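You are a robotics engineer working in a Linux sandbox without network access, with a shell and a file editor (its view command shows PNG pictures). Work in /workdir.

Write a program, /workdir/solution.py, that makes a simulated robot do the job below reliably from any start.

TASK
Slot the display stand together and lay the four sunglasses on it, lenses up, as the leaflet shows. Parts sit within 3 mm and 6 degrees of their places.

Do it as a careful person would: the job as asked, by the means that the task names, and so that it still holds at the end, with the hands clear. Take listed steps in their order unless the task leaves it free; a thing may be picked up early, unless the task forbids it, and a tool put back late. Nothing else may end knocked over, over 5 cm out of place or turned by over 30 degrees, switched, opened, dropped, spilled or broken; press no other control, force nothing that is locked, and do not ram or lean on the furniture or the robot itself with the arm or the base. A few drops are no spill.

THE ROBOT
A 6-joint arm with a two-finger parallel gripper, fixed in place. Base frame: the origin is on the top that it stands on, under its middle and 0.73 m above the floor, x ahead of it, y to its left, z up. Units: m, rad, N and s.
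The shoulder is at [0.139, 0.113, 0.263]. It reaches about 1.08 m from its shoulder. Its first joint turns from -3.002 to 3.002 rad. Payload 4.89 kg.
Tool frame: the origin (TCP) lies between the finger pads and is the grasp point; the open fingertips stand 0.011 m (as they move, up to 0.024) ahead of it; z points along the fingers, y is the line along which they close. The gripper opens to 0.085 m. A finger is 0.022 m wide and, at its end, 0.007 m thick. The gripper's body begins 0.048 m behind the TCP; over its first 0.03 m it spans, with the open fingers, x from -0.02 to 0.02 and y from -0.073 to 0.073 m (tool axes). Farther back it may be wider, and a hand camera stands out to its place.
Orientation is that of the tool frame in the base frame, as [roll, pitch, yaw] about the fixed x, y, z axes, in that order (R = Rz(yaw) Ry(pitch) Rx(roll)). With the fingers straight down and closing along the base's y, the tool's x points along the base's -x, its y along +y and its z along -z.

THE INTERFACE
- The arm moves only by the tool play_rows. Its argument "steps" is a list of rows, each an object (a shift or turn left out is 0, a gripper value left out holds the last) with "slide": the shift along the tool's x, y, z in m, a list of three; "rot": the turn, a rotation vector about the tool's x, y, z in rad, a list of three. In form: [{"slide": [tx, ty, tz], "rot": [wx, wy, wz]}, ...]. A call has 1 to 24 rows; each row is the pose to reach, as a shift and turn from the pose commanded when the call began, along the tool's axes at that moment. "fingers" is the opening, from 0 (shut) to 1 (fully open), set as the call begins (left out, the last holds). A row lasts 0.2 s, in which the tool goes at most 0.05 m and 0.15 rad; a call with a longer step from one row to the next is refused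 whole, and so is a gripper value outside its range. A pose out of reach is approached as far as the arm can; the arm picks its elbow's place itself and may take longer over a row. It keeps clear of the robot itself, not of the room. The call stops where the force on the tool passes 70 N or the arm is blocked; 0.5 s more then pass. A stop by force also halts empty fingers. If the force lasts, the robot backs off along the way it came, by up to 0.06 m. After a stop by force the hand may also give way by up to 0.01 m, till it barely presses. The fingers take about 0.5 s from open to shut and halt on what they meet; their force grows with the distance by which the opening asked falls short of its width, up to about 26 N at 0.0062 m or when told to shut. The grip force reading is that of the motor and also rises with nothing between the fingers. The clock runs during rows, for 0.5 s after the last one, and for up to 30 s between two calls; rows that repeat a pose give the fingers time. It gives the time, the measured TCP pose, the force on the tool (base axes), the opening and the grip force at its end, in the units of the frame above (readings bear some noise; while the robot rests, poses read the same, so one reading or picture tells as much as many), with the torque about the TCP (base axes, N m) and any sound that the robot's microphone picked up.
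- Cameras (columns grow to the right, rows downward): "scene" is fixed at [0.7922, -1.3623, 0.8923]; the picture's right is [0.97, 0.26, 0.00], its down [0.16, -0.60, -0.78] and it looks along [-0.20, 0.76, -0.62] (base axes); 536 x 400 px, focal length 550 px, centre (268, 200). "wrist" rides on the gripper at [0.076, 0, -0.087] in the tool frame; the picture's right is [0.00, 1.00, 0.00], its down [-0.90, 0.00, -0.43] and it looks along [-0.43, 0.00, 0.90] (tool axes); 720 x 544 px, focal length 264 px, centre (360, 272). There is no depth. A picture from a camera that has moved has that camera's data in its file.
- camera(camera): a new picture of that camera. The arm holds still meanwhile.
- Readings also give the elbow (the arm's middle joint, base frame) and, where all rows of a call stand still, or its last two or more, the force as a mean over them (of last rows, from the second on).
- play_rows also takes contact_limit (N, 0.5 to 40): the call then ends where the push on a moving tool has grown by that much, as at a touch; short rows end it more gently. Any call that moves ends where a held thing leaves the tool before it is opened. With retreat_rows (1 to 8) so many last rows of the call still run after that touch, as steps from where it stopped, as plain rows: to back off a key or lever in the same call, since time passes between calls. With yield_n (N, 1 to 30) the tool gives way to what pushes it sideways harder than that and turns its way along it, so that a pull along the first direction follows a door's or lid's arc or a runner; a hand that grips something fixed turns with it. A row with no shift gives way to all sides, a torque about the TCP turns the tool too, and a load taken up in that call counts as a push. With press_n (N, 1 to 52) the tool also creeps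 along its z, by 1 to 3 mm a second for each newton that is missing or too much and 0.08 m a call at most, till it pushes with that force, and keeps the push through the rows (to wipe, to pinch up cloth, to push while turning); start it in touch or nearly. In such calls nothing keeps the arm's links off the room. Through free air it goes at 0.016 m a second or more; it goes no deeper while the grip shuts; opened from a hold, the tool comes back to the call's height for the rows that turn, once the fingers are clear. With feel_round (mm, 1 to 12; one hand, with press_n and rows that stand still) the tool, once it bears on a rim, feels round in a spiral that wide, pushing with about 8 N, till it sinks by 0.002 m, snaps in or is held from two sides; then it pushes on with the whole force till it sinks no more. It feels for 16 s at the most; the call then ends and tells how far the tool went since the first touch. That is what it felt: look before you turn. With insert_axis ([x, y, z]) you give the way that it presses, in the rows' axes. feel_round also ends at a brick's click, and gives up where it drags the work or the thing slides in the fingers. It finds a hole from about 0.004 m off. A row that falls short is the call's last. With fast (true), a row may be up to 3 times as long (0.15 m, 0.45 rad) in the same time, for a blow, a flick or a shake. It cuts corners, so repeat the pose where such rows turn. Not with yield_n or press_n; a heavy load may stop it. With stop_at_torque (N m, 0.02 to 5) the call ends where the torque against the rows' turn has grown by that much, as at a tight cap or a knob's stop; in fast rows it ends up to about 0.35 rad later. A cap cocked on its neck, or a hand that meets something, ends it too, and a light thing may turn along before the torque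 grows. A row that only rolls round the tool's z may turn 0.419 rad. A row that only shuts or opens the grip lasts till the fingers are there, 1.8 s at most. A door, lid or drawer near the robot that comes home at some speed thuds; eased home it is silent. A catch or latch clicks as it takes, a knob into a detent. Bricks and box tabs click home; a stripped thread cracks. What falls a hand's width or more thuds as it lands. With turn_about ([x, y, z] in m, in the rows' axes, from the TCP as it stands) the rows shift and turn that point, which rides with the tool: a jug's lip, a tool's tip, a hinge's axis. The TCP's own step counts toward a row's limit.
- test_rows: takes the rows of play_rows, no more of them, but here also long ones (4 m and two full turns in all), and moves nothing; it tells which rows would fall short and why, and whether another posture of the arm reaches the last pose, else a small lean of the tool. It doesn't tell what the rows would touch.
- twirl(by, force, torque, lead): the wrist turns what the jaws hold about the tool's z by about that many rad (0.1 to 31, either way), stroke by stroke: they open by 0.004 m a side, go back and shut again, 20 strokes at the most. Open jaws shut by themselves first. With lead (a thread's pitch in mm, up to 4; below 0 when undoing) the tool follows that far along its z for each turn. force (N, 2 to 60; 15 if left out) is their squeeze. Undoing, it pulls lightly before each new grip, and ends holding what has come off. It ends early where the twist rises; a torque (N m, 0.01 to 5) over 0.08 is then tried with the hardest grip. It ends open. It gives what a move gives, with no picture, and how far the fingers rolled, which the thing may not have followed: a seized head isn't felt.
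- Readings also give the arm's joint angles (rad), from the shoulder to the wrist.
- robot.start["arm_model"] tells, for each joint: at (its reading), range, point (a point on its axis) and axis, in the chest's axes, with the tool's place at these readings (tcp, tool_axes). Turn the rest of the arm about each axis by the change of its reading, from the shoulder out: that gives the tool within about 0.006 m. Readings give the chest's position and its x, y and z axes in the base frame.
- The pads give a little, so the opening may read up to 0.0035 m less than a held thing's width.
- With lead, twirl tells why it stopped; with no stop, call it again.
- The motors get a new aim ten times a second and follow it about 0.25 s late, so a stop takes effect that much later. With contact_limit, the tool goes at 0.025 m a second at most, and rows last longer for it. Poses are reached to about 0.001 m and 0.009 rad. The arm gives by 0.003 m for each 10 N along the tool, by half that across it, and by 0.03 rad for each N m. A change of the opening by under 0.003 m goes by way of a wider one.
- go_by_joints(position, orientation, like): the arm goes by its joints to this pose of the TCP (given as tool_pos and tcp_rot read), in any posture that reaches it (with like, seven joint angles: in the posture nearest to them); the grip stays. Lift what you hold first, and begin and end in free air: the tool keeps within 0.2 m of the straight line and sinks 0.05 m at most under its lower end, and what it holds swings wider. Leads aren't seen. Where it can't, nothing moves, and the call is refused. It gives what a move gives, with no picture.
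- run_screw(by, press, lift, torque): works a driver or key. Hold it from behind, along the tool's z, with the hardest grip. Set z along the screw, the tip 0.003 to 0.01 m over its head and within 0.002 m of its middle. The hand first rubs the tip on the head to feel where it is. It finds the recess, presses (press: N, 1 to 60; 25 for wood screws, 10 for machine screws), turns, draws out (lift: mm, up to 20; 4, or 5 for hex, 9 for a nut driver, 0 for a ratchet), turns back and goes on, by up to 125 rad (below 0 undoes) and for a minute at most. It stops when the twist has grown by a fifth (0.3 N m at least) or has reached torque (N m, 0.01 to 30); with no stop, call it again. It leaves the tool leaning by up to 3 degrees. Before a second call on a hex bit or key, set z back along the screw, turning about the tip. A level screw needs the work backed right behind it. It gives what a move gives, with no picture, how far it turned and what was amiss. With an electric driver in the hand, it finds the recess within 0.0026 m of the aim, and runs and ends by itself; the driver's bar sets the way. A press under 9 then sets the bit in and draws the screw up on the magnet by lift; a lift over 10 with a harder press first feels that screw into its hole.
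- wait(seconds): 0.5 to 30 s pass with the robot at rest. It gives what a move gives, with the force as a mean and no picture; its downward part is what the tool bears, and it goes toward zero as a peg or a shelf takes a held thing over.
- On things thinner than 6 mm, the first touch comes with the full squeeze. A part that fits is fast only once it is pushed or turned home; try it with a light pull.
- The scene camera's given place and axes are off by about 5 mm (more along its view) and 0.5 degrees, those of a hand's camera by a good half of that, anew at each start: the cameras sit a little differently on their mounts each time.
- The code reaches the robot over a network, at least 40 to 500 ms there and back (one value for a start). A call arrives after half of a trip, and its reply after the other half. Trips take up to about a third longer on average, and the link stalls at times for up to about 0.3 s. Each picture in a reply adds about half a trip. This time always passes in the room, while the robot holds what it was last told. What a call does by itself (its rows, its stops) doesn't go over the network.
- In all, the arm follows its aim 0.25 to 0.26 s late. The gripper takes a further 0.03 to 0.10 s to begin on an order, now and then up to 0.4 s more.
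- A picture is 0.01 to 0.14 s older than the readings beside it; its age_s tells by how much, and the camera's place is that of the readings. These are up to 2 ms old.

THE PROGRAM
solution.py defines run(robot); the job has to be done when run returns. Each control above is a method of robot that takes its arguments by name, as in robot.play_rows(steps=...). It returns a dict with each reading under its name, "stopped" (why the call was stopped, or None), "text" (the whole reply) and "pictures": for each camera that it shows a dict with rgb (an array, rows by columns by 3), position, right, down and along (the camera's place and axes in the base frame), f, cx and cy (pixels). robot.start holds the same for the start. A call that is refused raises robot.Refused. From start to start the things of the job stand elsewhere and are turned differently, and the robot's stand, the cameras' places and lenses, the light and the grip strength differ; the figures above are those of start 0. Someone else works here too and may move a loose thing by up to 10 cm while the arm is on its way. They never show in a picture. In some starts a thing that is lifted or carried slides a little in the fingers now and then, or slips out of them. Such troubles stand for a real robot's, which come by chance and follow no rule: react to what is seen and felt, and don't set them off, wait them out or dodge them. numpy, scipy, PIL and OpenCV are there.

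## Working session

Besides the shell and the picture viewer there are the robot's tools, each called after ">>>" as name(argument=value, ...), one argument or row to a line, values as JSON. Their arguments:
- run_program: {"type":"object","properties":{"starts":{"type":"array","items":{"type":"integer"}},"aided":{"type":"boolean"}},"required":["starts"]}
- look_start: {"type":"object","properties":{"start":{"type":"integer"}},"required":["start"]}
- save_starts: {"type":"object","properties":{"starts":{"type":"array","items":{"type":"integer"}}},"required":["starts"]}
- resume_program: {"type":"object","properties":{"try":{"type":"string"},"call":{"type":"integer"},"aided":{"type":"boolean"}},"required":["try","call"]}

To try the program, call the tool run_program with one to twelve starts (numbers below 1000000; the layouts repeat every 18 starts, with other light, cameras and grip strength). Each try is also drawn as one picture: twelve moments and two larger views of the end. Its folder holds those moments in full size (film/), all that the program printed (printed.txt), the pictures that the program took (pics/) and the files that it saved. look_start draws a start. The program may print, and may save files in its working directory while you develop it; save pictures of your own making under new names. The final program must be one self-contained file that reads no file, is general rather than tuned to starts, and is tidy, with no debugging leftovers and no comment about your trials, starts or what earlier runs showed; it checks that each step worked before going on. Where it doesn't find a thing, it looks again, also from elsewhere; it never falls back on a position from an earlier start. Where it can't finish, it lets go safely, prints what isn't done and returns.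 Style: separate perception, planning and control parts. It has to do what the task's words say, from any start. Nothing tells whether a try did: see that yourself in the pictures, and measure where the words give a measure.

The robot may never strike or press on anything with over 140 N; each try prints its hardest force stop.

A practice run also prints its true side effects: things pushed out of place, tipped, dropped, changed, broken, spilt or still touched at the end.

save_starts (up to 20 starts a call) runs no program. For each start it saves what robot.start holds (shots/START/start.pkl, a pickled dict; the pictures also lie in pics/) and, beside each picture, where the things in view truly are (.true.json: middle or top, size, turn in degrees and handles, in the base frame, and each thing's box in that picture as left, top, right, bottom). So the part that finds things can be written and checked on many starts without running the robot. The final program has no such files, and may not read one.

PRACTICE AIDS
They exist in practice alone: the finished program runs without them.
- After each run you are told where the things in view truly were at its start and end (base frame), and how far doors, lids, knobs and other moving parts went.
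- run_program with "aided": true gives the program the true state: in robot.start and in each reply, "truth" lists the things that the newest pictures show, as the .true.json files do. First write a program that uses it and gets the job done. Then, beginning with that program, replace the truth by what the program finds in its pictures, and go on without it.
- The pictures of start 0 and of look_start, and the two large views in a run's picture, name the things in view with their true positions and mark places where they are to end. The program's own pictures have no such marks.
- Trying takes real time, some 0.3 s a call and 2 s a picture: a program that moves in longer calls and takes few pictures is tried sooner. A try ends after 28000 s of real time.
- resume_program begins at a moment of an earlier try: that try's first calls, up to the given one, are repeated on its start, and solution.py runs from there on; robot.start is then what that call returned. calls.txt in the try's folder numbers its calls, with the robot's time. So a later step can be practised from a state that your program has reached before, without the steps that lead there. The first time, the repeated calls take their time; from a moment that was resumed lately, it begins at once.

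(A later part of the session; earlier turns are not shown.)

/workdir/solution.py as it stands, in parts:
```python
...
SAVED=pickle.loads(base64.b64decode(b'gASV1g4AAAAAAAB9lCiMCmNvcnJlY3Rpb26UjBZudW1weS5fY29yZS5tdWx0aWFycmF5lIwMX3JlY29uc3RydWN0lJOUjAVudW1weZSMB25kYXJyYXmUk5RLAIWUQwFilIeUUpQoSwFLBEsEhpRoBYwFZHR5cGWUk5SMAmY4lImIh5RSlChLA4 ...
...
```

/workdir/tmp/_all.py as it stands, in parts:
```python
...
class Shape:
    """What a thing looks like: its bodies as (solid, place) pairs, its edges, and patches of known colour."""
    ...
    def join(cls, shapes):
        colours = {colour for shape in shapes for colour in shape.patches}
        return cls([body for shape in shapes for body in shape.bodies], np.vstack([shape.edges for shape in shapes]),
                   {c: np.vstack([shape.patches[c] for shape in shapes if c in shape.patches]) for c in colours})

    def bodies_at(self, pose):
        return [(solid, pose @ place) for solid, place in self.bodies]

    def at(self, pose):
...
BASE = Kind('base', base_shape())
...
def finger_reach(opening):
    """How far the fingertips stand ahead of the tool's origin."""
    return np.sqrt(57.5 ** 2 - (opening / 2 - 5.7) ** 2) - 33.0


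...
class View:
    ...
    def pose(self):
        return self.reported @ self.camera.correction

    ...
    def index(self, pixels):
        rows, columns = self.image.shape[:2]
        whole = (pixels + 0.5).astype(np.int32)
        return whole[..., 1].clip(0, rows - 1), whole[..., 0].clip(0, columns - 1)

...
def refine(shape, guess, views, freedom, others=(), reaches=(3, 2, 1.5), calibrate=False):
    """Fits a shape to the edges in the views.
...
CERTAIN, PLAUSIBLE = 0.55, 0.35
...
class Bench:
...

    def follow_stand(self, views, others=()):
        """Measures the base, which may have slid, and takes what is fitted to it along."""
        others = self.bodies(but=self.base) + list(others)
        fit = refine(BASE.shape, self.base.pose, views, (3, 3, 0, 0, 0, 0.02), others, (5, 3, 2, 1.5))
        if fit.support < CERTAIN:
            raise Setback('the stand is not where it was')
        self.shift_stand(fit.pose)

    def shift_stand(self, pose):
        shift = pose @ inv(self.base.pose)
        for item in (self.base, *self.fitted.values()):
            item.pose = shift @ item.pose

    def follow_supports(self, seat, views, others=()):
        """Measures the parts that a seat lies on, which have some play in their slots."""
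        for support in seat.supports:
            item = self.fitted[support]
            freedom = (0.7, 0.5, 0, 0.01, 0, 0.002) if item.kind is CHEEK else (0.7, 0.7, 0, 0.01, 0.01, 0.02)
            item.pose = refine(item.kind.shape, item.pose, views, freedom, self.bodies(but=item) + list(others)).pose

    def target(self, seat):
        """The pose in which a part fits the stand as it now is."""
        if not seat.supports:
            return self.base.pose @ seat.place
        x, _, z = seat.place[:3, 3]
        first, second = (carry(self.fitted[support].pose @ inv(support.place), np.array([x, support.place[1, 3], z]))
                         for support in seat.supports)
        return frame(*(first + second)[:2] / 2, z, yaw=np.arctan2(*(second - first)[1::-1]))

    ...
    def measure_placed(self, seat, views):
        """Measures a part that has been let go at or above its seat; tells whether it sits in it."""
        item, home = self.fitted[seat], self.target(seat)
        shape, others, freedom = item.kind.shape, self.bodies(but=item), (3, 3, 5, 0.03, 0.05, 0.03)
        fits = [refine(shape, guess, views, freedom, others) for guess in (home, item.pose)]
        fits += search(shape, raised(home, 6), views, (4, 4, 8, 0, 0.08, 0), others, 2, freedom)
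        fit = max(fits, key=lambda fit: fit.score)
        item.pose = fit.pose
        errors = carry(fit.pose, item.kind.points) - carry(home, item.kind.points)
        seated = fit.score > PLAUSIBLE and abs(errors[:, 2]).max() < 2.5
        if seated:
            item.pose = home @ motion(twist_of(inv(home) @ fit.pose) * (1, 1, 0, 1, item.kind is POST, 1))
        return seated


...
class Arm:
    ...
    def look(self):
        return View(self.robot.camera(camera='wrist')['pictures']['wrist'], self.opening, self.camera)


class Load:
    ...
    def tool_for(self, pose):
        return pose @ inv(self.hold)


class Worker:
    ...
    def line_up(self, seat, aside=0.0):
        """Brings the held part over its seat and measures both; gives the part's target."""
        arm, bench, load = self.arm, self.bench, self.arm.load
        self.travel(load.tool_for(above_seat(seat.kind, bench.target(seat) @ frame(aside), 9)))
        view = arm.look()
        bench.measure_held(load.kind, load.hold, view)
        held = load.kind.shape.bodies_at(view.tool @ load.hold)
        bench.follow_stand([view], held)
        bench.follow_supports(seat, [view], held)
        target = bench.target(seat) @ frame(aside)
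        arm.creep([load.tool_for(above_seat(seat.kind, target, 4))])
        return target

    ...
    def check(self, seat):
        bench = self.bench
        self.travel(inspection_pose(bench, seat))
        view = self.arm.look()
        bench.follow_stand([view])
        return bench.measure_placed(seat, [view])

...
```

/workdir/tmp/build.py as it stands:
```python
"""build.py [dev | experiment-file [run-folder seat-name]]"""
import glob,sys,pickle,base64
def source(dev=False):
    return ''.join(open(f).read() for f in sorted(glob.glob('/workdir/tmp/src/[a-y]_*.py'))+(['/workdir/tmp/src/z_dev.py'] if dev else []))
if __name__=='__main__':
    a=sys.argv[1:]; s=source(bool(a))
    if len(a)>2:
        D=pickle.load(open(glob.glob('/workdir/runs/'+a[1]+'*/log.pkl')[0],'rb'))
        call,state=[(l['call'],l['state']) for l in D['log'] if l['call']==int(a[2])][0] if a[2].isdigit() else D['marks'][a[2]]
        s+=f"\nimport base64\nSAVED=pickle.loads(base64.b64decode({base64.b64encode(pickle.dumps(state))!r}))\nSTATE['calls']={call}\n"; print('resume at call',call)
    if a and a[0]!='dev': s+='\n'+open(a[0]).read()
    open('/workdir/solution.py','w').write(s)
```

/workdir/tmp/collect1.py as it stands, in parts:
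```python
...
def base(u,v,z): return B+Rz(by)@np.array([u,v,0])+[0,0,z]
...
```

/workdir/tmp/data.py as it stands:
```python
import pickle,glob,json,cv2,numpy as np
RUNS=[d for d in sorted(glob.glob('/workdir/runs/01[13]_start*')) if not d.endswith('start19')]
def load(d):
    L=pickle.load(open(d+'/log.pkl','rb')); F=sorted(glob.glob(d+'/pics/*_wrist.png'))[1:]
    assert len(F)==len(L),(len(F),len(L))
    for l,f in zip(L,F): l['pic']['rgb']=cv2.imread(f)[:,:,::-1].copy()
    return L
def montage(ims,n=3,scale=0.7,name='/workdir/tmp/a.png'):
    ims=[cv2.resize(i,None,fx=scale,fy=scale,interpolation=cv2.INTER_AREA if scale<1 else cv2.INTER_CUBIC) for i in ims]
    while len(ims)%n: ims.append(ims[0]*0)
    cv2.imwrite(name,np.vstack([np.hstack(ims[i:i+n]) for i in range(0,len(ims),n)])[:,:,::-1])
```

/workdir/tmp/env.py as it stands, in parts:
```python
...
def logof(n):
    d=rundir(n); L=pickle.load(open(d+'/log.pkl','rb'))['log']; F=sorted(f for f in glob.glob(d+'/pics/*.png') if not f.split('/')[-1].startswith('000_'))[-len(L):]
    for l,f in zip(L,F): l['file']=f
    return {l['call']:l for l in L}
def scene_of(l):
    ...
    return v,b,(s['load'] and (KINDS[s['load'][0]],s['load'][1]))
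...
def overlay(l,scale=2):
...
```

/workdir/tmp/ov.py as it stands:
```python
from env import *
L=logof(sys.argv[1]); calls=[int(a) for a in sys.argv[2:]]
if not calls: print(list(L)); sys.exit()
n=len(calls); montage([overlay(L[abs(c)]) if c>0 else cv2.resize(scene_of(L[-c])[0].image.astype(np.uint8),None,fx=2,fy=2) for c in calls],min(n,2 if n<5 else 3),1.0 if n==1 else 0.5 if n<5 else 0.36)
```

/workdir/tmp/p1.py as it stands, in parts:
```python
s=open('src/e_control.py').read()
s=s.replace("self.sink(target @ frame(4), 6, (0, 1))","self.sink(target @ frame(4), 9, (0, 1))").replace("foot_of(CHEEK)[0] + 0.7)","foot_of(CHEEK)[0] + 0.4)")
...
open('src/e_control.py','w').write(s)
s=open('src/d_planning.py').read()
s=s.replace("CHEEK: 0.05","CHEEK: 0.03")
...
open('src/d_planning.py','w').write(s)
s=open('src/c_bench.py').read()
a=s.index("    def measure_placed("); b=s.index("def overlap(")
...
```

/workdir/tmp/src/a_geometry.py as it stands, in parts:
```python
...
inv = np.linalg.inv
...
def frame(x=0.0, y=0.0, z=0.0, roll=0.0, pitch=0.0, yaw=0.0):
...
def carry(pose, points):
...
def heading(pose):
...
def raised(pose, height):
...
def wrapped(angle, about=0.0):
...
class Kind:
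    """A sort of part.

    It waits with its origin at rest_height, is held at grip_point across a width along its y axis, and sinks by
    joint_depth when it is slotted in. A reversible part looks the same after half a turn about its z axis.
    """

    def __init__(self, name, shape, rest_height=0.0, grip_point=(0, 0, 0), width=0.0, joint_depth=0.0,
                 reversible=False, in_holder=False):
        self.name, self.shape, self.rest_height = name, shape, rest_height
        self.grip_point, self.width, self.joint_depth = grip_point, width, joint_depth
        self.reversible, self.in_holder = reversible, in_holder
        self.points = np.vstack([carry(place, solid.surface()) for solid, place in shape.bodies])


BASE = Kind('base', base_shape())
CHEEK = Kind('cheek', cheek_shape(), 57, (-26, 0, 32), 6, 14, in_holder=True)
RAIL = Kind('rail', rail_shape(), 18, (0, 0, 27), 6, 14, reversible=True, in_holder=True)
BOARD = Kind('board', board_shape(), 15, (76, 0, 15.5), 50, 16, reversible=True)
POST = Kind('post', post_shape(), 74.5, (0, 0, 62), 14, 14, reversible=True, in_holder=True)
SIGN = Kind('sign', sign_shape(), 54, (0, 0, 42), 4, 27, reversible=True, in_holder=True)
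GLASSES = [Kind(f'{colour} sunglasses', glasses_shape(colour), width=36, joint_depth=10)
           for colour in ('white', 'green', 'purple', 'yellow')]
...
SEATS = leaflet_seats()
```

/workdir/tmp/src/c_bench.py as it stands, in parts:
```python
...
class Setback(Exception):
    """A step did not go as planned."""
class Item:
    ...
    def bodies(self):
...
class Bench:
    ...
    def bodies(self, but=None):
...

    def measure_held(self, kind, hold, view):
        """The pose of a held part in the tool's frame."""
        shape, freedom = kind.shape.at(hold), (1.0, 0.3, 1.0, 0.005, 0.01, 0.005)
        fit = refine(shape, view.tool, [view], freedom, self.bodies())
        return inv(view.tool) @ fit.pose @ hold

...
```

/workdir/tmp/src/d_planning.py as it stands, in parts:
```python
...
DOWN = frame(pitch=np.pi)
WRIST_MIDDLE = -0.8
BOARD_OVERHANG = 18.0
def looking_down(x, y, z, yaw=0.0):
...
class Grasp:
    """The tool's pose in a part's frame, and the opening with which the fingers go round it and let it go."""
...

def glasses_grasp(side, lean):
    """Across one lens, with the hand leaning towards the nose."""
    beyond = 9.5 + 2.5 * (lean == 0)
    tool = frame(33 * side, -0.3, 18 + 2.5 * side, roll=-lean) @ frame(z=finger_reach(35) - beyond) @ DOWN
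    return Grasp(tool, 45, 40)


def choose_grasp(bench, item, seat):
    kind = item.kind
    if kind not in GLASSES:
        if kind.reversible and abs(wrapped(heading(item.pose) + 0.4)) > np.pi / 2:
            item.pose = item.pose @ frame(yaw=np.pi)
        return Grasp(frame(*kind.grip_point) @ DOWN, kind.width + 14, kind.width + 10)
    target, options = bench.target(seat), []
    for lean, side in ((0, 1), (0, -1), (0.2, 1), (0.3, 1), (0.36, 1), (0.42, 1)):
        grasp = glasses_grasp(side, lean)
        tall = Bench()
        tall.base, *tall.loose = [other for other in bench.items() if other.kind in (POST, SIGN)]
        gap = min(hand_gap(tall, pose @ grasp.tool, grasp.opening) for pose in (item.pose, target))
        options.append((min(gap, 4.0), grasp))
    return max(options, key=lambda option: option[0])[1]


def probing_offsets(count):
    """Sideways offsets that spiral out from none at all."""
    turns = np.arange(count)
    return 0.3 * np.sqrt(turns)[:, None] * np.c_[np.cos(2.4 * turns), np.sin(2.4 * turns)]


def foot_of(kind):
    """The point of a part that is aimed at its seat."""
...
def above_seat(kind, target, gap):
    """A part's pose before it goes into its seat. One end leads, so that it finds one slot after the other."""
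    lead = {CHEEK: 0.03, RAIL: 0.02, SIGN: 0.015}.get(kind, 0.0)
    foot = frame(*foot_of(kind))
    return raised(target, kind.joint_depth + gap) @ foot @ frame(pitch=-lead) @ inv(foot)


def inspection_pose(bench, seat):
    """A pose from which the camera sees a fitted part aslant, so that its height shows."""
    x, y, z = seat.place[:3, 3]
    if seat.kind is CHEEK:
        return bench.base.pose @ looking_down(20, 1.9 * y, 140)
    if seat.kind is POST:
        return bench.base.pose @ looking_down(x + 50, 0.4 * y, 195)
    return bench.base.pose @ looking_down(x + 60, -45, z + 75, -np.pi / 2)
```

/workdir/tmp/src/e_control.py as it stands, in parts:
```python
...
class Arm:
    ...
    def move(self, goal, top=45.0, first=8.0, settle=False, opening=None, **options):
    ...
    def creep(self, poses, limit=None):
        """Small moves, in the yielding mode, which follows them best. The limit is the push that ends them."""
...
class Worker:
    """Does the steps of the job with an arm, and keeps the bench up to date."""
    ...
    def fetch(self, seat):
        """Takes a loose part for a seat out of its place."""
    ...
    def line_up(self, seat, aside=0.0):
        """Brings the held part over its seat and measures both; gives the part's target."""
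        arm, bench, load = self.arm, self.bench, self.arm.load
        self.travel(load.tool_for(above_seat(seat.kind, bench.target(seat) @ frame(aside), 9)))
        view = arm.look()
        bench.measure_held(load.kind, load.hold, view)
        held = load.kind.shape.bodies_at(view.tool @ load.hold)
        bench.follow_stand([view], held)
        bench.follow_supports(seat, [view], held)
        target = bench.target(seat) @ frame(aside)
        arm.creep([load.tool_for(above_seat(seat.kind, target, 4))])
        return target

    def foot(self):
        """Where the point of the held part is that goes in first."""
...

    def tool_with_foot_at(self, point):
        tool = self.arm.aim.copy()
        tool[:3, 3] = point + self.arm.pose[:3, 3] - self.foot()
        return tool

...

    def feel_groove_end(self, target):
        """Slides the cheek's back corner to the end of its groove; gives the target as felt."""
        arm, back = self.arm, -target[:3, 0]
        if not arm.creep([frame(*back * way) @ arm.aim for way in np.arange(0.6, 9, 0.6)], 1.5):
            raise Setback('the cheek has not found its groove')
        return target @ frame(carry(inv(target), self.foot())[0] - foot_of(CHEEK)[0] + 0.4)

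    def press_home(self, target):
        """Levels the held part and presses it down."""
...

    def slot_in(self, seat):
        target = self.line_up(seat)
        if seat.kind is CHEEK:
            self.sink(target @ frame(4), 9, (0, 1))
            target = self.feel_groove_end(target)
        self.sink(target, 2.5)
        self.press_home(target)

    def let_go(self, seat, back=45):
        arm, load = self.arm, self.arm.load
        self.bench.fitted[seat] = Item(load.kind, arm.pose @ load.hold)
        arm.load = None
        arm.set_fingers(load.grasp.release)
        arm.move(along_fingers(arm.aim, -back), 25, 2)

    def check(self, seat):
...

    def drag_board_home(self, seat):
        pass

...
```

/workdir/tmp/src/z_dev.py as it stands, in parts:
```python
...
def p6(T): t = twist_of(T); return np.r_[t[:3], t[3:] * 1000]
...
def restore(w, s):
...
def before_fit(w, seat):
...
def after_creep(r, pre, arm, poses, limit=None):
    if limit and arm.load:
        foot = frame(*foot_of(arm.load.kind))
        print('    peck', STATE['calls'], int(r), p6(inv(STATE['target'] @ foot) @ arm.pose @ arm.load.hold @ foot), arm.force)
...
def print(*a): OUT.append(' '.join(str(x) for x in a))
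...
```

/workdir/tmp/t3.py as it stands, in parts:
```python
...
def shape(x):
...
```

```bash
cd /workdir/tmp; python3 - <<'E'
import re
def sub(f,a,b,n=1):
    s=open(f).read(); assert a in s,(f,a); open(f,'w').write(s.replace(a,b,n))
g='src/a_geometry.py'
sub(g,'''    It waits with its origin at rest_height, is held at grip_point across a width along its y axis, and sinks by
    joint_depth when it is slotted in. A reversible part looks the same after half a turn about its z axis.''','''    It waits with its origin at rest_height, is held across a width along the y axis of the grip frame, and sinks by
    joint_depth when it is slotted in. A reversible part looks the same after half a turn about its z axis.''')
sub(g,'grip_point=(0, 0, 0), width','grip=None, width')
sub(g,'self.grip_point, self.width, self.joint_depth = grip_point, width, joint_depth','self.grip, self.width, self.joint_depth = grip, width, joint_depth')
sub(g,'(-26, 0, 32), 6','frame(-26, 0, 32), 6'); sub(g,'18, (0, 0, 27)','18, frame(z=27)'); sub(g,'15, (76, 0, 15.5)','15, frame(76, 0, 15.5)')
sub(g,'74.5, (0, 0, 62)','74.5, frame(z=62, yaw=-np.pi / 2)'); sub(g,'54, (0, 0, 42)','54, frame(z=42)')
p='src/d_planning.py'
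sub(p,'abs(wrapped(heading(item.pose) + 0.4))','abs(wrapped(heading(item.pose @ kind.grip) - WRIST_MIDDLE))')
sub(p,'Grasp(frame(*kind.grip_point) @ DOWN','Grasp(kind.grip @ DOWN')
sub(p,'''def glasses_grasp(side, lean):
    """Across one lens, with the hand leaning towards the nose."""
    beyond = 9.5 + 2.5 * (lean == 0)
    tool = frame(33 * side, -0.3, 18 + 2.5 * side, roll=-lean)''','''def glasses_grasp(lean):
    """Across the higher lens, with the hand leaning towards the nose."""
    beyond = 9.5 + 2.5 * (lean == 0)
    tool = frame(33, -0.3, 20.5, roll=-lean)''')
sub(p,'''    for lean, side in ((0, 1), (0, -1), (0.2, 1), (0.3, 1), (0.36, 1), (0.42, 1)):
        grasp = glasses_grasp(side, lean)''','''    for lean in (0, 0.1, 0.2, 0.3, 0.36, 0.42):
        grasp = glasses_grasp(lean)''')
sub(p,'''def probing_offsets(count):
    """Sideways offsets that spiral out from none at all."""
    turns = np.arange(count)
    return 0.3 * np.sqrt(turns)[:, None] * np.c_[np.cos(2.4 * turns), np.sin(2.4 * turns)]
''','''def probing_offset(misses):
    """A shift along x and y and a turn, which spiral out from none at all."""
    return 0.35 * np.sqrt(misses) * np.array([np.cos(2.4 * misses), np.sin(2.4 * misses), np.sin(4.3 * misses) / 70])
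''')
sub(p,'{CHEEK: 0.03, RAIL: 0.02, SIGN: 0.015}','{CHEEK: 0.03, RAIL: 0.03, SIGN: 0.022}')
sub(p,'''    if seat.kind is POST:
        return bench.base.pose @ looking_down(x + 50, 0.4 * y, 195)''','''    if seat.kind is POST:
        return bench.base.pose @ looking_down(x + 10, y - 10, 195, -np.pi / 2)''')
b='src/c_bench.py'
sub(b,'''(1.0, 0.3, 1.0, 0.005, 0.01, 0.005)
        fit = refine(shape, view.tool, [view], freedom, self.bodies())''','''(3.0, 0.3, 0.3, 0.005, 0.002, 0.005)
        fit = refine(shape, view.tool, [view], freedom, self.bodies(), (8, 4, 2, 1.5))''')
sub(b,'''    def measure_held(''','''    def upright_target(self, seat):
        """The target, shifted along the part to where its supports do not lean."""
        target = self.target(seat)
        return target @ frame((inv(target) @ self.base.pose @ seat.place)[0, 3])

    def measure_held(''')
c='src/e_control.py'
sub(c,'        bench.measure_held(load.kind, load.hold, view)','        load.hold = bench.measure_held(load.kind, load.hold, view)')
s=open(c).read()
a=s.index('    def tool_with_foot_at'); e=s.index('    def feel_groove_end')
s=s[:a]+'''    def tool_with_foot_at(self, point, turn=0.0):
        tool = frame(yaw=turn) @ self.arm.aim
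        tool[:3, 3] = point + self.arm.pose[:3, 3] - self.foot()
        return tool

    def sink(self, target, until, spread):
        """Lowers the held part to a height over its target; where it meets a rim, tries again beside that."""
        arm, kind = self.arm, self.arm.load.kind
        facing, lowest, misses = heading(arm.aim), np.inf, 0
        while misses < 25:
            x, y, turn = probing_offset(misses) * spread
            home = carry(target, foot_of(kind) + (x, y, 0))
            height = self.foot()[2] - home[2] + 1.5 * (misses > 0)
            arm.creep([self.tool_with_foot_at(home + (0, 0, height), facing + turn - heading(arm.aim))])
            rows = [self.tool_with_foot_at(home + (0, 0, h)) for h in np.arange(until, height, 0.8)[::-1]]
            stopped = rows and arm.creep(rows, 1.2 + 0.07 * misses)
            height = self.foot()[2] - home[2]
            if not stopped or height < max(until, 0) + 1.5:
                return
            misses = 1 if height < lowest - 2 else misses + 1
            lowest = min(lowest, height)
        raise Setback(f'the {kind.name} does not go in')

'''+s[e:]
a=s.index('    def slot_in'); e=s.index('    def let_go')
s=s[:a]+'''    def slot_in(self, seat):
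        target = self.line_up(seat)
        if seat.kind is CHEEK:
            self.sink(target @ frame(4), 9, (0, 1, 0))
            target = self.feel_groove_end(target)
        self.sink(target, 2.5, (1.2, 1.2, 1.2) if seat.supports else (1, 1, 0))
        self.press_home(self.bench.upright_target(seat) if seat.supports else target)

'''+s[e:]
a=s.index('    def drag_board_home')
s=s[:a]+'''    def push_board_home(self, seat):
        """Pushes a board along the tabs by its end. As it drops over them, the fingers pass above it."""
        arm, opening = self.arm, 24
        start = self.bench.target(seat) @ frame(89, 0, 5.5 + finger_reach(opening)) @ DOWN
        arm.move(raised(start @ frame(-BOARD_OVERHANG - 5), 20), opening=opening)
        arm.move(start @ frame(-BOARD_OVERHANG - 5), 10, settle=True)
        arm.creep([start @ frame(way) for way in np.r_[-BOARD_OVERHANG - 3:-4:2, -4:7:0.8]], 2)
        arm.move(raised(arm.aim @ frame(-3), 45), 25, 2)

    def fit(self, seat):
        self.fetch(seat)
        if seat.kind is BOARD:
            self.sink(raised(self.line_up(seat, BOARD_OVERHANG), 6), -2, (0, 1, 0))
            self.let_go(seat, 25)
            self.push_board_home(seat)
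        elif seat.kind in GLASSES:
            self.sink(self.line_up(seat), -3, (0, 2, 0))
            self.let_go(seat)
        else:
            self.slot_in(seat)
            self.let_go(seat)
        self.check(seat)
'''
open(c,'w').write(s)
z='src/z_dev.py'
sub(z,'''    if limit and arm.load:''','''    if limit and not arm.load: print('    push', STATE['calls'], int(r), p6(inv(STATE['target']) @ arm.pose @ DOWN), arm.force)
    if limit and arm.load:''')
E
cat > e5.py <<'E'
def experiment(robot):
    w = Worker(robot); restore(w, SAVED)
    for seat in SEATS[2:10]: w.fit(seat)
    before_fit(w, SEATS[10])
E
python3 build.py e5.py 020 'rail of step 1'; head -5 ../runs/020*/calls.txt; wc -l ../runs/020*/calls.txt
```

```text
resume at call 57
1 1.0 s play_rows
2 3.9 s play_rows
3 4.0 s camera
4 11.7 s play_rows
5 13.2 s play_rows
128 ../runs/020_start36/calls.txt
```

>>> resume_program(
  try="020_start36",
  call=57,
  aided=true,
)

```text
start 36: the program ran to its end; ended at 426 s after 177 calls; force stops 0; side effects: none; picture: runs/021_start36/film.png
truly, at the start (base frame, m): stand base middle [0.474, -0.379, 0.009], turned 88.0 degrees; stepped cheek middle [0.426, -0.081, 0.057], turned 83.0 degrees; forked post middle [0.598, -0.095, 0.075], turned 83.0 degrees; stepped cheek middle [0.43, -0.045, 0.057], turned 83.0 degrees; forked post middle [0.605, -0.039, 0.075], turned 83.0 degrees; mirror sign middle [0.453, -0.01, 0.054], turned 173.0 degrees; front rail middle [0.533, -0.707, 0.018], turned 180.0 degrees; shelf board middle [0.518, -0.61, 0.015], turned 177.0 degrees; white sunglasses middle [0.542, -0.157, 0.013], turned -176.0 degrees; front rail middle [0.361, -0.705, 0.018], turned 180.0 degrees; shelf board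 middle [0.333, -0.6, 0.015], turned 177.0 degrees; green sunglasses middle [0.335, -0.231, 0.013], turned 175.0 degrees; front rail middle [0.534, -0.671, 0.018], turned 180.0 degrees; shelf board middle [0.523, -0.531, 0.015], turned 177.0 degrees; purple sunglasses middle [0.495, -0.228, 0.013], turned 178.0 degrees; front rail middle [0.362, -0.669, 0.018], turned 180.0 degrees
truly, at the end (base frame, m): stand base middle [0.474, -0.379, 0.009], turned 88.0 degrees; stepped cheek middle [0.486, -0.329, 0.057], turned 88.0 degrees; forked post middle [0.598, -0.095, 0.075], turned 83.0 degrees; stepped cheek middle [0.483, -0.429, 0.057], turned 88.0 degrees; forked post middle [0.605, -0.039, 0.075], turned 83.0 degrees; mirror sign middle [0.453, -0.01, 0.054], turned 173.0 degrees; front rail middle [0.542, -0.381, 0.06], turned 88.0 degrees; shelf board middle [0.45, -0.378, 0.085], turned 88.0 degrees; white sunglasses middle [0.542, -0.157, 0.013], turned -176.0 degrees; front rail middle [0.416, -0.377, 0.104], turned 88.0 degrees; shelf board middle [0.387, -0.375, 0.107], turned 88.0 degrees; green sunglasses middle [0.335, -0.231, 0.013], turned 175.0 degrees; front rail middle [0.605, -0.384, 0.038], turned 88.0 degrees; shelf board middle [0.576, -0.382, 0.041], turned 88.0 degrees; purple sunglasses middle [0.495, -0.228, 0.013], turned 178.0 degrees; front rail middle [0.479, -0.379, 0.082], turned 88.0 degrees
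== first post call 234 clock 425.8 cpu 9
end calls 234 clock 425.8 cpu 9
```

```bash
cd /workdir; cat runs/021*/trace.txt
```

```text
== rail of step 1 call 57 clock None cpu 1
    search 0.99*0.99/108 0.89*0.94/108 0.80*0.93/108 [ 0.4 -0.4 -0.1  0.5  0.1  0.1]
    fingers 0 6.1 [-0.1 -0.3  0.5]
    refine 0.96*0.94/46 [-1.  -0.2 -0.   0.6  0.   0.5]
    refine 0.77*0.89/240 [ 0.4  0.3  0.  -0.   0.  -0.2]
    refine 0.82*0.98/154 [-0.8  0.   0.  -8.7  0.  -0.2]
    refine 0.75*0.69/52 [-0.4 -0.6  0.  -0.  -0.   0.5]
    peck 70 0 [  0.3   0.5   2.6  -1.  -31.9   1. ] [-0.4  0.8 -0.6]
    peck 71 1 [ 0.   0.4  0.1  1.   2.1 -0.9] [0.2 0.3 1.3]
    fingers 16 15.9 [ 0.2 -1.1 -1.1]
    refine 0.89*0.81/361 [-0.3 -0.5  0.  -0.   0.   0.3]
    refine 0.88*0.99/173 [ -1.    0.1  -0.7  -5.1 -16.6   5.3]
    refine 0.88*0.99/173 [ -0.9  -0.2  -0.8  -6.2 -16.    5.1]
    search 0.90*0.99/173 0.87*0.99/176 [ -1.    0.2  -6.6  -5.4 -16.1   5. ]
  placed rail of step 1 True [-0.5  0.5  0.  -5.4  0.   2.1]
== rail of step 2 call 75 clock 134.3 cpu 2
    search 0.99*0.99/108 0.81*0.94/108 0.77*0.88/108 [ 0.5 -0.6 -0.1 -0.1  0.1 -3. ]
    fingers 0 6.1 [ 0.6 -0.3 -0.3]
    refine 0.96*0.92/46 [-1.4 -0.2 -0.   0.6  0.   0. ]
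    refine 0.85*0.92/296 [ 0.2  0.3  0.  -0.  -0.  -1.3]
    refine 0.88*0.99/204 [ 0.1  0.2 -0.  -4.7 -0.   2.7]
    refine 0.82*0.76/86 [ 0.3  0.3  0.  -5.2 -0.   1.6]
    peck 88 1 [  0.1   0.6   5.6   1.1 -32.9   4.1] [-0.2  0.2  0.7]
    peck 90 0 [ -0.3   0.7   2.4   1.  -32.9  -3.9] [-0.1 -0.1 -0.1]
    peck 91 1 [-0.2  0.5 -0.1  1.  -1.9  5.1] [ 0.5 -0.8  0.9]
    fingers 16 15.9 [ 0.8 -0.2  0.1]
    refine 0.92*0.84/328 [ 0.2  0.1  0.  -0.   0.   1. ]
    refine 0.92*0.98/176 [ -0.6  -0.2  -0.8  -6.4 -10.2   7. ]
    refine 0.91*0.98/176 [-0.4 -0.7 -0.8 -7.1 -9.   2.3]
    search 0.91*0.98/176 0.91*0.98/174 [-0.5 -0.2 -6.9 -6.  -6.3  5.5]
  placed rail of step 2 True [-0.5  0.3  0.  -6.4  0.   5.5]
== rail of step 3 call 95 clock 170.8 cpu 3
    search 0.94*0.99/108 0.84*0.88/108 0.78*0.94/108 [-2.6 -0.2 -0.  -0.2 -0.  -3.7]
    fingers 0 6.1 [ 0.4 -1.   0.6]
    refine 0.95*0.92/48 [-2.1 -0.1 -0.   0.4  0.   0.4]
    refine 0.95*0.93/324 [-0.1  0.   0.  -0.  -0.   0.3]
    refine 0.83*0.98/243 [ 0.1  0.1 -0.  -0.7 -0.   0. ]
    refine 0.86*0.77/111 [ 0.3  0.2  0.  -1.8  0.  -0.1]
    peck 109 1 [  0.2   0.5   5.8  -4.  -28.    1.9] [-0.1  0.5  0.9]
    peck 111 0 [ -0.6   0.2   2.6  -4.1 -28.   -6.1] [0.8 1.1 0.6]
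    peck 112 1 [ 0.2  0.2  0.1 -6.   0.   1.9] [0.5 0.2 0.4]
    fingers 16 16.0 [ 0.5 -0.2  0.2]
    refine 0.95*0.83/408 [ 0.2 -0.3  0.  -0.   0.   0. ]
    refine 0.85*0.98/176 [-0.2 -0.7 -1.3 -3.  -5.1  2.6]
    refine 0.85*0.98/176 [-0.3 -1.  -1.4  2.7 -4.9  0.6]
    search 0.87*0.98/176 0.77*0.98/175 [-0.1 -0.7 -7.3 -3.1 -1.8  1.4]
  placed rail of step 3 True [-0.1 -0.   0.  -3.1 -0.   2.2]
== rail of step 4 call 116 clock 208.7 cpu 4
    search 0.99*0.99/108 0.77*0.94/108 0.85*0.83/109 [-1.2  0.1 -0.1 -0.2  0.1 -3.8]
    fingers 0 6.1 [ 0.2 -0.8  0.4]
    refine 1.00*0.91/50 [-0.5 -0.  -0.   0.   0.  -0.3]
    refine 0.94*0.92/332 [-0.  -0.1  0.  -0.  -0.  -0.2]
    refine 0.81*0.95/193 [-0.1 -0.1 -0.  -2.1 -0.   0.1]
    refine 0.88*0.72/102 [-0.2 -0.1 -0.  -3.2 -0.  -0.1]
    peck 130 1 [ -0.4  -0.1   8.5   1.6 -29.9   1.3] [-0.3  0.6 -0.3]
    peck 132 1 [ -0.2   0.4   5.3   1.5 -30.9  -4.7] [-1.2 -0.5  0.1]
    peck 134 1 [ -0.2   0.1   5.4   1.5 -30.9  -4.7] [-0.3 -0.5  0. ]
    peck 136 0 [  0.1  -0.4   2.6   1.6 -31.9   3.3] [-0.1 -0.3  0.2]
    peck 137 1 [ 0.6  0.1 -0.   1.6 -1.9  3.3] [0.  0.4 1. ]
    fingers 16 16.1 [ 0.1 -0.2  0.1]
    refine 0.93*0.90/271 [-0.   0.4 -0.   0.   0.   0. ]
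    refine 0.88*0.97/176 [ -0.2  -0.8  -1.4  -4.1 -13.8   7. ]
    refine 0.89*0.97/175 [ -0.8  -0.9  -1.3  -5.8 -12.8   4. ]
    search 0.88*0.97/176 0.87*0.97/175 [ -0.1  -0.8  -7.3  -4.1 -11.2   6. ]
  placed rail of step 4 False [ -0.2  -0.3  -1.4  -4.2 -14.7   7.7]
== board of step 1 call 141 clock 251.6 cpu 5
    search 1.00*0.99/146 0.72*0.99/128 0.57*0.99/119 [-0.4  0.2  0.1  1.4 -0.1 -0.7]
    fingers 0 49.9 [1.  0.6 0.1]
    refine 0.93*0.99/97 [ 0.3 -0.1 -0.4 -0.6  1.5 -2.9]
    refine 0.99*0.86/110 [-0.3 -0.1  0.  -0.   0.   0.3]
    refine 0.00*0.50/0 [ 0.  0.  0.  0. -0.  0.]
    refine 0.81*0.84/70 [-0.4  0.2 -0.   1.8 -0.  -0. ]
    peck 155 1 [ 0.1 -0.   6.1  4.3  0.3 -0.4] [ 0.5 -0.7 -0.6]
    fingers 60 59.9 [0.6 0.4 0.2]
    push 160 0 [65.6 -0.1 29.8  3.6  2.  -3.2] [-0.2  0.6  1.2]
    refine 0.83*0.77/267 [ 0.2 -0.2  0.   0.   0.  -0.1]
    refine 0.97*0.99/114 [-0.4  0.3  0.3  0.7  1.   6. ]
    refine 0.17*0.90/112 [ 1.7  1.7  0.3  2.7 -1.3  5.8]
    search 0.97*0.99/114 0.97*0.99/112 [-0.4  0.3 -5.7  0.8  1.3  5.8]
  placed board of step 1 True [-0.4  0.7  0.   0.7 -0.   2.4]
== board of step 2 call 163 clock 294.2 cpu 6
    search 0.96*0.99/147 0.69*0.99/130 0.57*0.97/117 [-0.1  0.1  0.2 -1.9 -0.2  0.5]
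    fingers 0 49.9 [-0.9  0.1  0.1]
    refine 0.91*0.99/95 [ 0.4 -0.  -0.3 -0.6  1.1 -6. ]
    refine 1.00*0.86/81 [-0.   0.1  0.  -0.   0.   0.3]
    refine 0.00*0.50/0 [ 0.  0.  0.  0. -0.  0.]
    refine 0.83*0.89/87 [-0.1  0.1 -0.   2.1 -0.  -0.3]
    peck 178 1 [0.5 0.1 6.1 1.  2.8 1.9] [-0.4  0.7  0.2]
    fingers 60 59.6 [-0.1  0.5  0. ]
    push 183 0 [65.2  0.6 29.2  0.4  2.   4.9] [ 0.3 -0.6  0.4]
    refine 0.87*0.82/168 [-0.1  0.1  0.   0.   0.  -1.2]
    refine 0.99*1.00/114 [-0.2  0.1  0.3 -2.  -4.5  7.3]
    refine 0.12*0.92/115 [  1.3   1.3   0.5  -0.4 -12.2   2.2]
    search 0.99*1.00/112 0.99*1.00/110 [-0.2  0.1 -5.7 -2.  -4.3  7.2]
  placed board of step 2 True [-0.3  0.4  0.  -2.   0.   2.3]
== board of step 3 call 186 clock 337.9 cpu 7
    search 0.97*0.99/148 0.71*0.98/130 0.57*0.99/119 [-0.4  0.3  0.1  1.5 -0.2  1.4]
    fingers 0 50.2 [ 0.4  0.3 -1.1]
    refine 0.92*0.99/96 [ 0.1 -0.  -0.2 -0.7  1.   1.4]
    refine 1.00*0.95/74 [-0.   0.2  0.  -0.   0.   1.4]
    refine 1.00*0.61/4 [ 0.   0.  -0.   0.5 -0.  -0.1]
    refine 0.88*0.82/112 [ 0.3  0.2 -0.  -0.2  0.   1.8]
    peck 200 1 [-0.1  0.8  6.1  2.2  2.8  2.2] [ 0.1 -0.2 -0.2]
    fingers 60 59.8 [ 0.9 -0.6 -0.5]
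    push 205 0 [65.1  0.4 29.4  1.6  0.   3.7] [ 0.8 -0.2 -0.1]
    refine 0.80*0.51/118 [ 0.  -0.3 -0.  -0.  -0.  -1.5]
    refine 1.00*1.00/111 [ 0.1 -0.5  0.3  1.7 -1.   5.5]
    refine 0.43*0.99/111 [ 0.9  1.5 -0.7  1.8 -3.4  3. ]
    search 1.00*1.00/111 0.89*0.99/110 [ 0.1 -0.6 -5.7  1.6 -1.2  5.5]
  placed board of step 3 True [ 0.  -0.  -0.   1.7 -0.   3.5]
== board of step 4 call 208 clock 379.6 cpu 8
    search 0.99*0.99/148 0.67*0.99/141 0.57*0.96/117 [-0.1  0.2  0.2 -0.2 -0.3  0.6]
    fingers 0 50.2 [-0.6 -0.1  0.4]
    refine 0.97*0.99/96 [ 0.1 -0.  -0.3 -0.5  1.1 -6.2]
    refine 0.99*0.76/58 [ 1.1 -1.  -0.   0.   0.  10.2]
    refine 0.00*0.50/0 [ 0.  0.  0.  0. -0.  0.]
    refine 0.69*0.95/40 [-0.1  0.2 -0.  -6.8  0.  -0.6]
    peck 222 1 [ 0.4  0.4 14.2 -3.1  2.8  3.7] [-0.2  0.   0.5]
    peck 224 1 [ 0.3  0.2 14.  -3.1  2.8  3.7] [-0.9  0.2  0. ]
    peck 226 1 [ 0.6 -0.6  5.7 -3.1  2.8  3.7] [-1.  -0.4 -0.6]
    fingers 60 59.8 [ 0.2  0.6 -0.6]
    push 231 0 [64.4 -0.2 29.6 -3.6  4.  -2.5] [ 0.3 -0.1  0.1]
    refine 0.57*0.62/88 [ -1.1   1.1   0.   -0.   -0.  -10.1]
    refine 0.94*1.00/112 [ 0.2 -0.4 -0.1  1.3 -2.5  7.6]
    refine 0.27*0.95/131 [  1.3   1.8   0.4   0.8 -19.5   2.4]
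    search 0.94*1.00/112 0.93*1.00/111 [ 0.3 -0.4 -6.   2.  -1.8  7.4]
  placed board of step 4 True [-0.1  0.1 -0.   1.3 -0.   5.1]
== first post call 234 clock 425.8 cpu 9
end calls 234 clock 425.8 cpu 9
```

View /workdir/runs/021_start36/film.png

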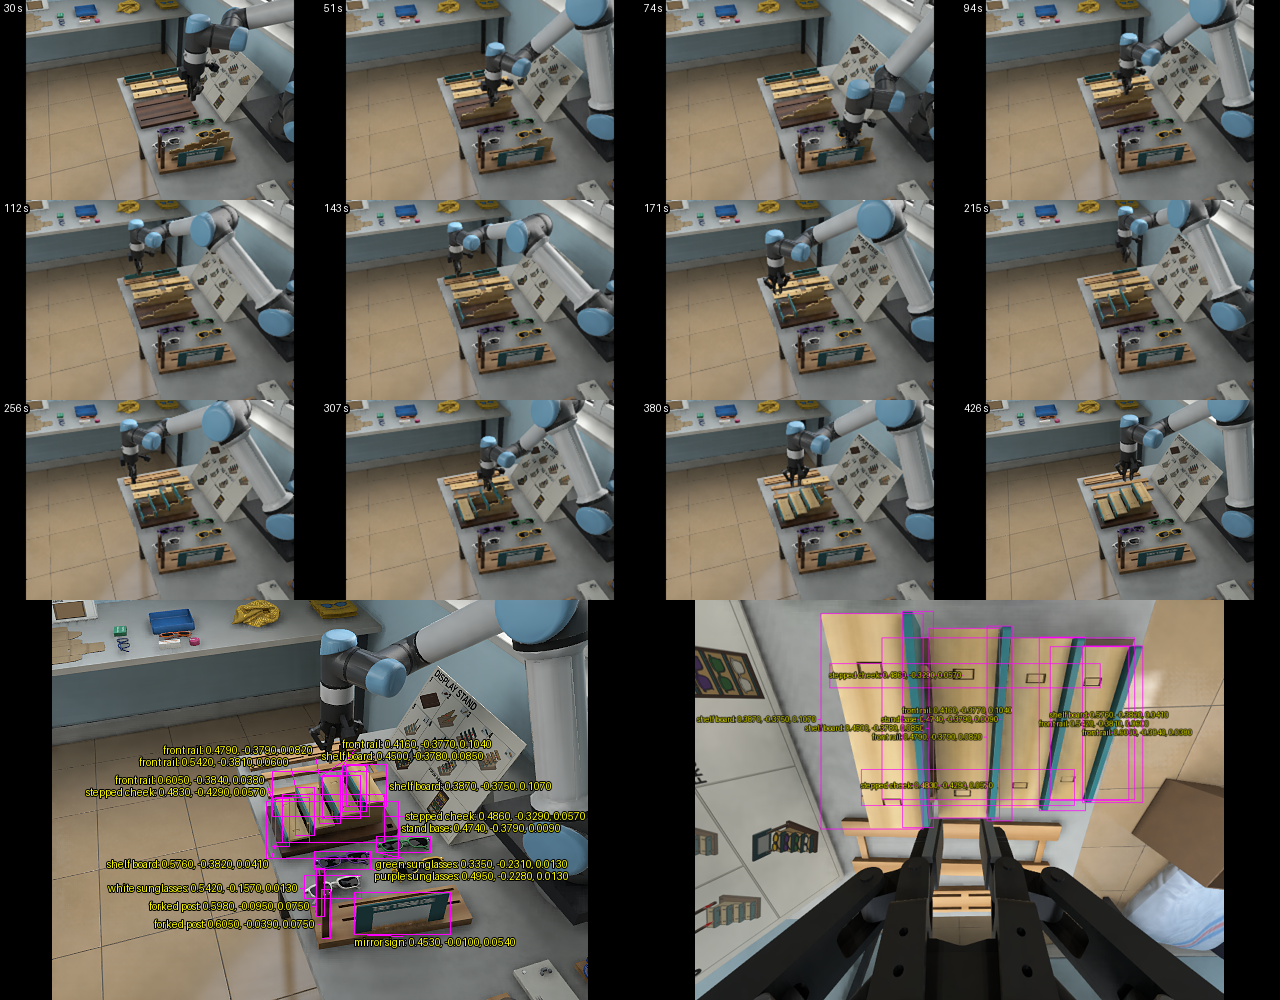

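```bash
cd /workdir/tmp; cat > ed.py <<'E'
def sub(f,a,b,n=1):
    f='/workdir/tmp/src/'+[x for x in __import__('os').listdir('/workdir/tmp/src') if x.startswith(f)][0]
    s=open(f).read(); assert a in s,(f,a); open(f,'w').write(s.replace(a,b,n))
def between(f,a,b,new):
    f='/workdir/tmp/src/'+[x for x in __import__('os').listdir('/workdir/tmp/src') if x.startswith(f)][0]
    s=open(f).read(); i=s.index(a); j=s.index(b,i) if b else len(s); open(f,'w').write(s[:i]+new+s[j:])
E
python3 - <<'E'
from ed import *
between('c','    def follow_stand','    def shift_stand','''    def stand_shape(self):
        return Shape.join([item.kind.shape.at(inv(self.base.pose) @ item.pose)
                           for item in (self.base, *self.fitted.values())])

    def follow_stand(self, views, others=()):
        """Measures the stand, which may have slid on the table."""
        others = [body for item in self.loose for body in item.bodies] + list(others)
        fit = refine(self.stand_shape(), self.base.pose, views, (3, 3, 0, 0, 0, 0.02), others, (5, 3, 2, 1.5))
        if fit.support < CERTAIN:
            raise Setback('the stand is not where it was')
        self.shift_stand(fit.pose)

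''')
between('c','    def follow_supports','    def target','''    def follow_supports(self, seat, views, others=()):
        """Measures the parts that a seat lies on, which have some play in their slots."""
        for item in [self.fitted[support] for support in seat.supports] or [self.base]:
            freedom = {BASE: (0.5, 0.5, 0, 0, 0, 0.002), CHEEK: (0.7, 0.5, 0, 0.01, 0, 0.002),
                       POST: (0.7, 0.7, 0, 0.01, 0.01, 0.02)}[item.kind]
            fit = refine(item.kind.shape, item.pose, views, freedom, self.bodies(but=item) + list(others))
            if fit.score > PLAUSIBLE:
                item.pose = fit.pose

''')
sub('c','abs(errors[:, 2]).max() < 2.5','errors[:, 2].max() < 2.5')
sub('e','''        bench.follow_stand([view])
        return bench.measure_placed(seat, [view])''','''        item = bench.fitted.pop(seat)
        bench.follow_stand([view], item.bodies)
        bench.fitted[seat] = item
        return bench.measure_placed(seat, [view])''')
sub('e','''        bench.follow_supports(seat, [view], held)
''','''        if seat.kind not in GLASSES:
            bench.follow_supports(seat, [view], held)
''')
E
cat > e5.py <<'E'
def experiment(robot):
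    w = Worker(robot); restore(w, SAVED)
    for seat in SEATS[10:]: w.fit(seat)
E
python3 build.py e5.py 021 'first post'
```

```text
resume at call 234
```

>>> resume_program(
  try="021_start36",
  call=234,
  aided=true,
)

```text
start 36: the program ran to its end; ended at 507 s after 62 calls; force stops 0; side effects: stand post0 is still touched; picture: runs/022_start36/film.png
truly, at the start (base frame, m): stand base middle [0.474, -0.379, 0.009], turned 88.0 degrees; stepped cheek middle [0.426, -0.081, 0.057], turned 83.0 degrees; forked post middle [0.598, -0.095, 0.075], turned 83.0 degrees; stepped cheek middle [0.43, -0.045, 0.057], turned 83.0 degrees; forked post middle [0.605, -0.039, 0.075], turned 83.0 degrees; mirror sign middle [0.453, -0.01, 0.054], turned 173.0 degrees; front rail middle [0.533, -0.707, 0.018], turned 180.0 degrees; shelf board middle [0.518, -0.61, 0.015], turned 177.0 degrees; white sunglasses middle [0.542, -0.157, 0.013], turned -176.0 degrees; front rail middle [0.361, -0.705, 0.018], turned 180.0 degrees; shelf board middle [0.333, -0.6, 0.015], turned 177.0 degrees; green sunglasses middle [0.335, -0.231, 0.013], turned 175.0 degrees; front rail middle [0.534, -0.671, 0.018], turned 180.0 degrees; shelf board middle [0.523, -0.531, 0.015], turned 177.0 degrees; purple sunglasses middle [0.495, -0.228, 0.013], turned 178.0 degrees; front rail middle [0.362, -0.669, 0.018], turned 180.0 degrees
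truly, at the end (base frame, m): stand base middle [0.474, -0.379, 0.009], turned 88.0 degrees; stepped cheek middle [0.486, -0.329, 0.057], turned 88.0 degrees; forked post middle [0.344, -0.299, 0.091], turned 88.0 degrees; stepped cheek middle [0.483, -0.429, 0.057], turned 88.0 degrees; forked post middle [0.605, -0.04, 0.075], turned 83.0 degrees; mirror sign middle [0.453, -0.01, 0.054], turned 173.0 degrees; front rail middle [0.542, -0.381, 0.06], turned 88.0 degrees; shelf board middle [0.45, -0.378, 0.085], turned 88.0 degrees; white sunglasses middle [0.542, -0.157, 0.013], turned -176.0 degrees; front rail middle [0.416, -0.377, 0.104], turned 88.0 degrees; shelf board middle [0.387, -0.375, 0.107], turned 88.0 degrees; green sunglasses middle [0.335, -0.231, 0.013], turned 175.0 degrees; front rail middle [0.605, -0.384, 0.038], turned 88.0 degrees; shelf board middle [0.576, -0.382, 0.041], turned 88.0 degrees; purple sunglasses middle [0.495, -0.228, 0.013], turned 178.0 degrees; front rail middle [0.479, -0.379, 0.082], turned 88.0 degrees
SETBACK the post does not go in
end calls 296 clock 507.4 cpu 2
```

```bash
cd /workdir; cat runs/022*/trace.txt
```

```text
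== first post call 234 clock None cpu 1
    search 0.73*0.97/164 0.59*0.98/164 0.45*0.94/166 [  -5.7    1.6   -0.1   -5.5    2.7 -932.1]
    fingers 0 13.6 [ 0.3 -0.1 -0.4]
    refine 0.79*0.73/106 [-1.  -0.1  0.  -2.4 -0.1  0.3]
    refine 0.89*0.85/1198 [ 0.5 -0.4  0.  -0.  -0.   1.2]
    refine 0.96*0.98/312 [-0.1 -0.   0.  -0.  -0.   0.1]
    peck 248 1 [ 0.4  0.4 13.9 -1.   1.2  2.5] [ 0.3  0.2 -1.1]
    peck 250 1 [-0.6  0.5 13.8 -1.   1.2  4.5] [-0.7  0.3  0.7]
    peck 252 1 [-0.2 -0.7 13.1 -2.   3.2  2.5] [-0.3 -0.1  0.5]
    peck 254 1 [ 0.2  0.  13.8 -2.   1.2  4.5] [-0.3 -0.9  0.9]
    peck 256 1 [-0.4 -0.3 13.6 -2.   1.2  2.5] [-0.2 -0.3 -0.4]
    peck 258 1 [ 0.5 -0.7 13.1 -2.   1.2  2.5] [ 0.7 -1.   0.3]
    peck 260 1 [-0.2  1.  13.7 -1.   1.2  2.5] [-0.2  0.9  0.2]
    peck 262 1 [ 0.3 -1.  12.7 -2.   1.2  2.5] [ 0.4 -0.7  0.2]
    peck 264 1 [ 1.1  0.4 13.7 -2.   1.2  4.5] [ 0.2  0.3 -0.4]
    peck 266 1 [-0.4  0.9 13.8 -1.   1.2  2.5] [-0.6  0.6  0.3]
    peck 268 1 [ 0.9 -0.5 12.8 -2.   1.2  2.5] [ 0.1 -0.8 -1. ]
    peck 270 1 [ 0.5  1.2 13.7 -1.   1.2  2.5] [ 0.2  1.1 -0.6]
    peck 272 1 [-0.8 -0.5 13.9 -1.   1.2  2.5] [-1.  -0.9  0.1]
    peck 274 1 [ 1.5 -0.7 13.4 -2.   3.2  2.5] [ 0.2  0.3 -0.1]
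    peck 276 1 [-0.7  1.  13.8 -1.   1.2  2.5] [ 1.  -0.6  0.2]
    peck 278 1 [-0.7 -1.  13.2 -2.   1.2  2.5] [ 0.4 -0.1 -0.8]
    peck 280 1 [ 1.1  0.4 13.6 -2.   1.2  2.5] [-0.5 -0.1  0.1]
    peck 282 1 [-1.5 -0.1 13.9 -2.   1.2  4.5] [-0.5  0.3  0.4]
    peck 284 1 [ 0.8 -0.6 12.8 -2.   1.2  4.5] [-0.4 -0.6  0.4]
    peck 286 1 [-0.3  1.5 14.  -1.   1.2  2.5] [-0.1  0.4  0.9]
    peck 288 1 [-0.8 -1.  13.9 -1.   1.2  2.5] [-1.1  0.3  0.6]
    peck 290 1 [ 1.4 -0.  13.4 -2.   1.2  2.5] [-0.1  0.5  0.3]
    peck 292 1 [-1.2  1.2 13.9 -1.   1.2  2.5] [-0.3  0.6 -0.1]
    peck 294 1 [ 0.3 -1.7 13.1 -1.   1.2  4.5] [0.1 0.1 0.6]
    peck 296 1 [ 0.3  2.3 14.  -1.   1.2  2.5] [0.  0.7 0. ]
SETBACK the post does not go in
end calls 296 clock 507.4 cpu 2
```

```bash
cd /workdir/tmp; python3 ov.py 022; python3 - <<'E'
from env import *
L=logof('022'); c=list(L)
ims=[]
for k in c:
    v,b,h=scene_of(L[k]); im=overlay(L[k],3); raw=cv2.resize(v.image.astype(np.uint8),None,fx=3,fy=3,interpolation=cv2.INTER_CUBIC)
    ims+= [im[480:1200,780:1380],raw[480:1200,780:1380]]
montage(ims,4,0.7)
E
```

```text
[237, 245]
```

View /workdir/tmp/a.png

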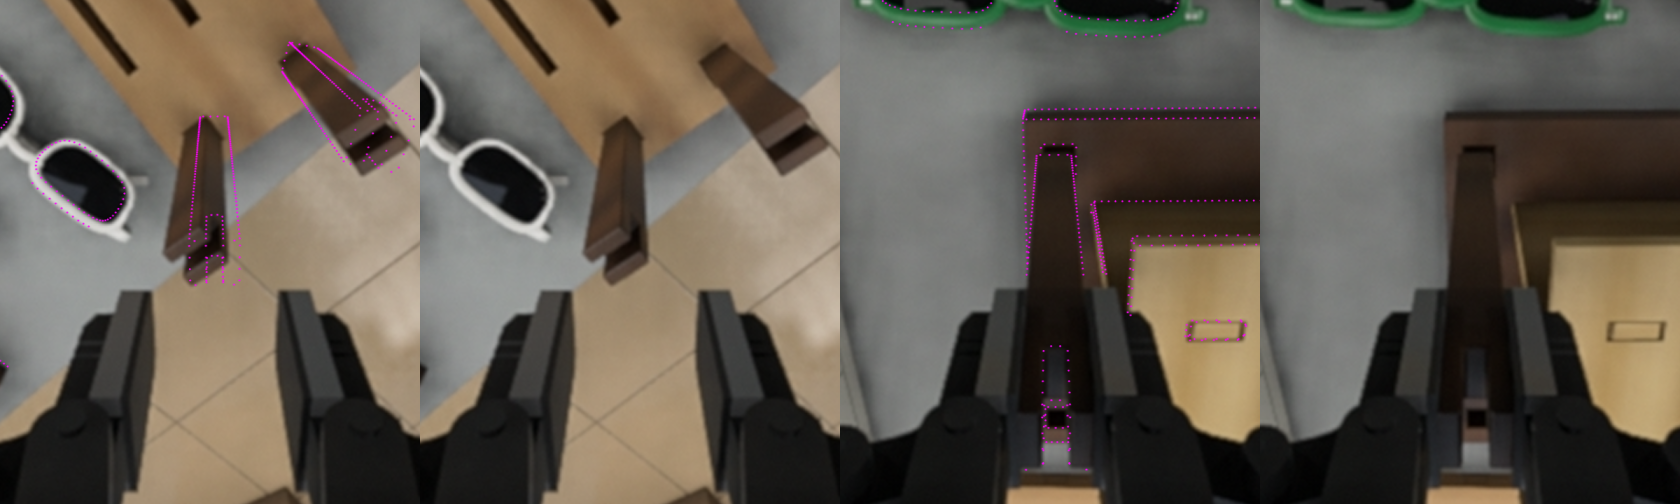

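```bash
cd /workdir/tmp; cat > e6.py <<'E'
def experiment(robot):
    w = Worker(robot); restore(w, SAVED); arm = w.arm; seat = SEATS[10]
    view = arm.look(); held = POST.shape.bodies_at(view.tool @ arm.load.hold)
    print('hold', p6(arm.load.hold))
    w.bench.follow_stand([view], held); w.bench.follow_supports(seat, [view], held)
    target = STATE['target'] = w.bench.target(seat)
    arm.creep([arm.load.tool_for(raised(target, 17))])
    for y in (-1.2, -0.6, 0, 0.6, 1.2, 1.8):
        for x in (-0.6, 0, 0.6, 1.2):
            home = carry(target, foot_of(POST) + (x, y, 0))
            arm.creep([w.tool_with_foot_at(home + (0, 0, 16))])
            arm.creep([w.tool_with_foot_at(home + (0, 0, h)) for h in np.arange(15.5, 10, -0.5)], 4)
            if w.foot()[2] - home[2] < 12: arm.creep([w.tool_with_foot_at(home + (0, 0, 15))])
E
python3 build.py e6.py 022 245
```

```text
resume at call 245
```

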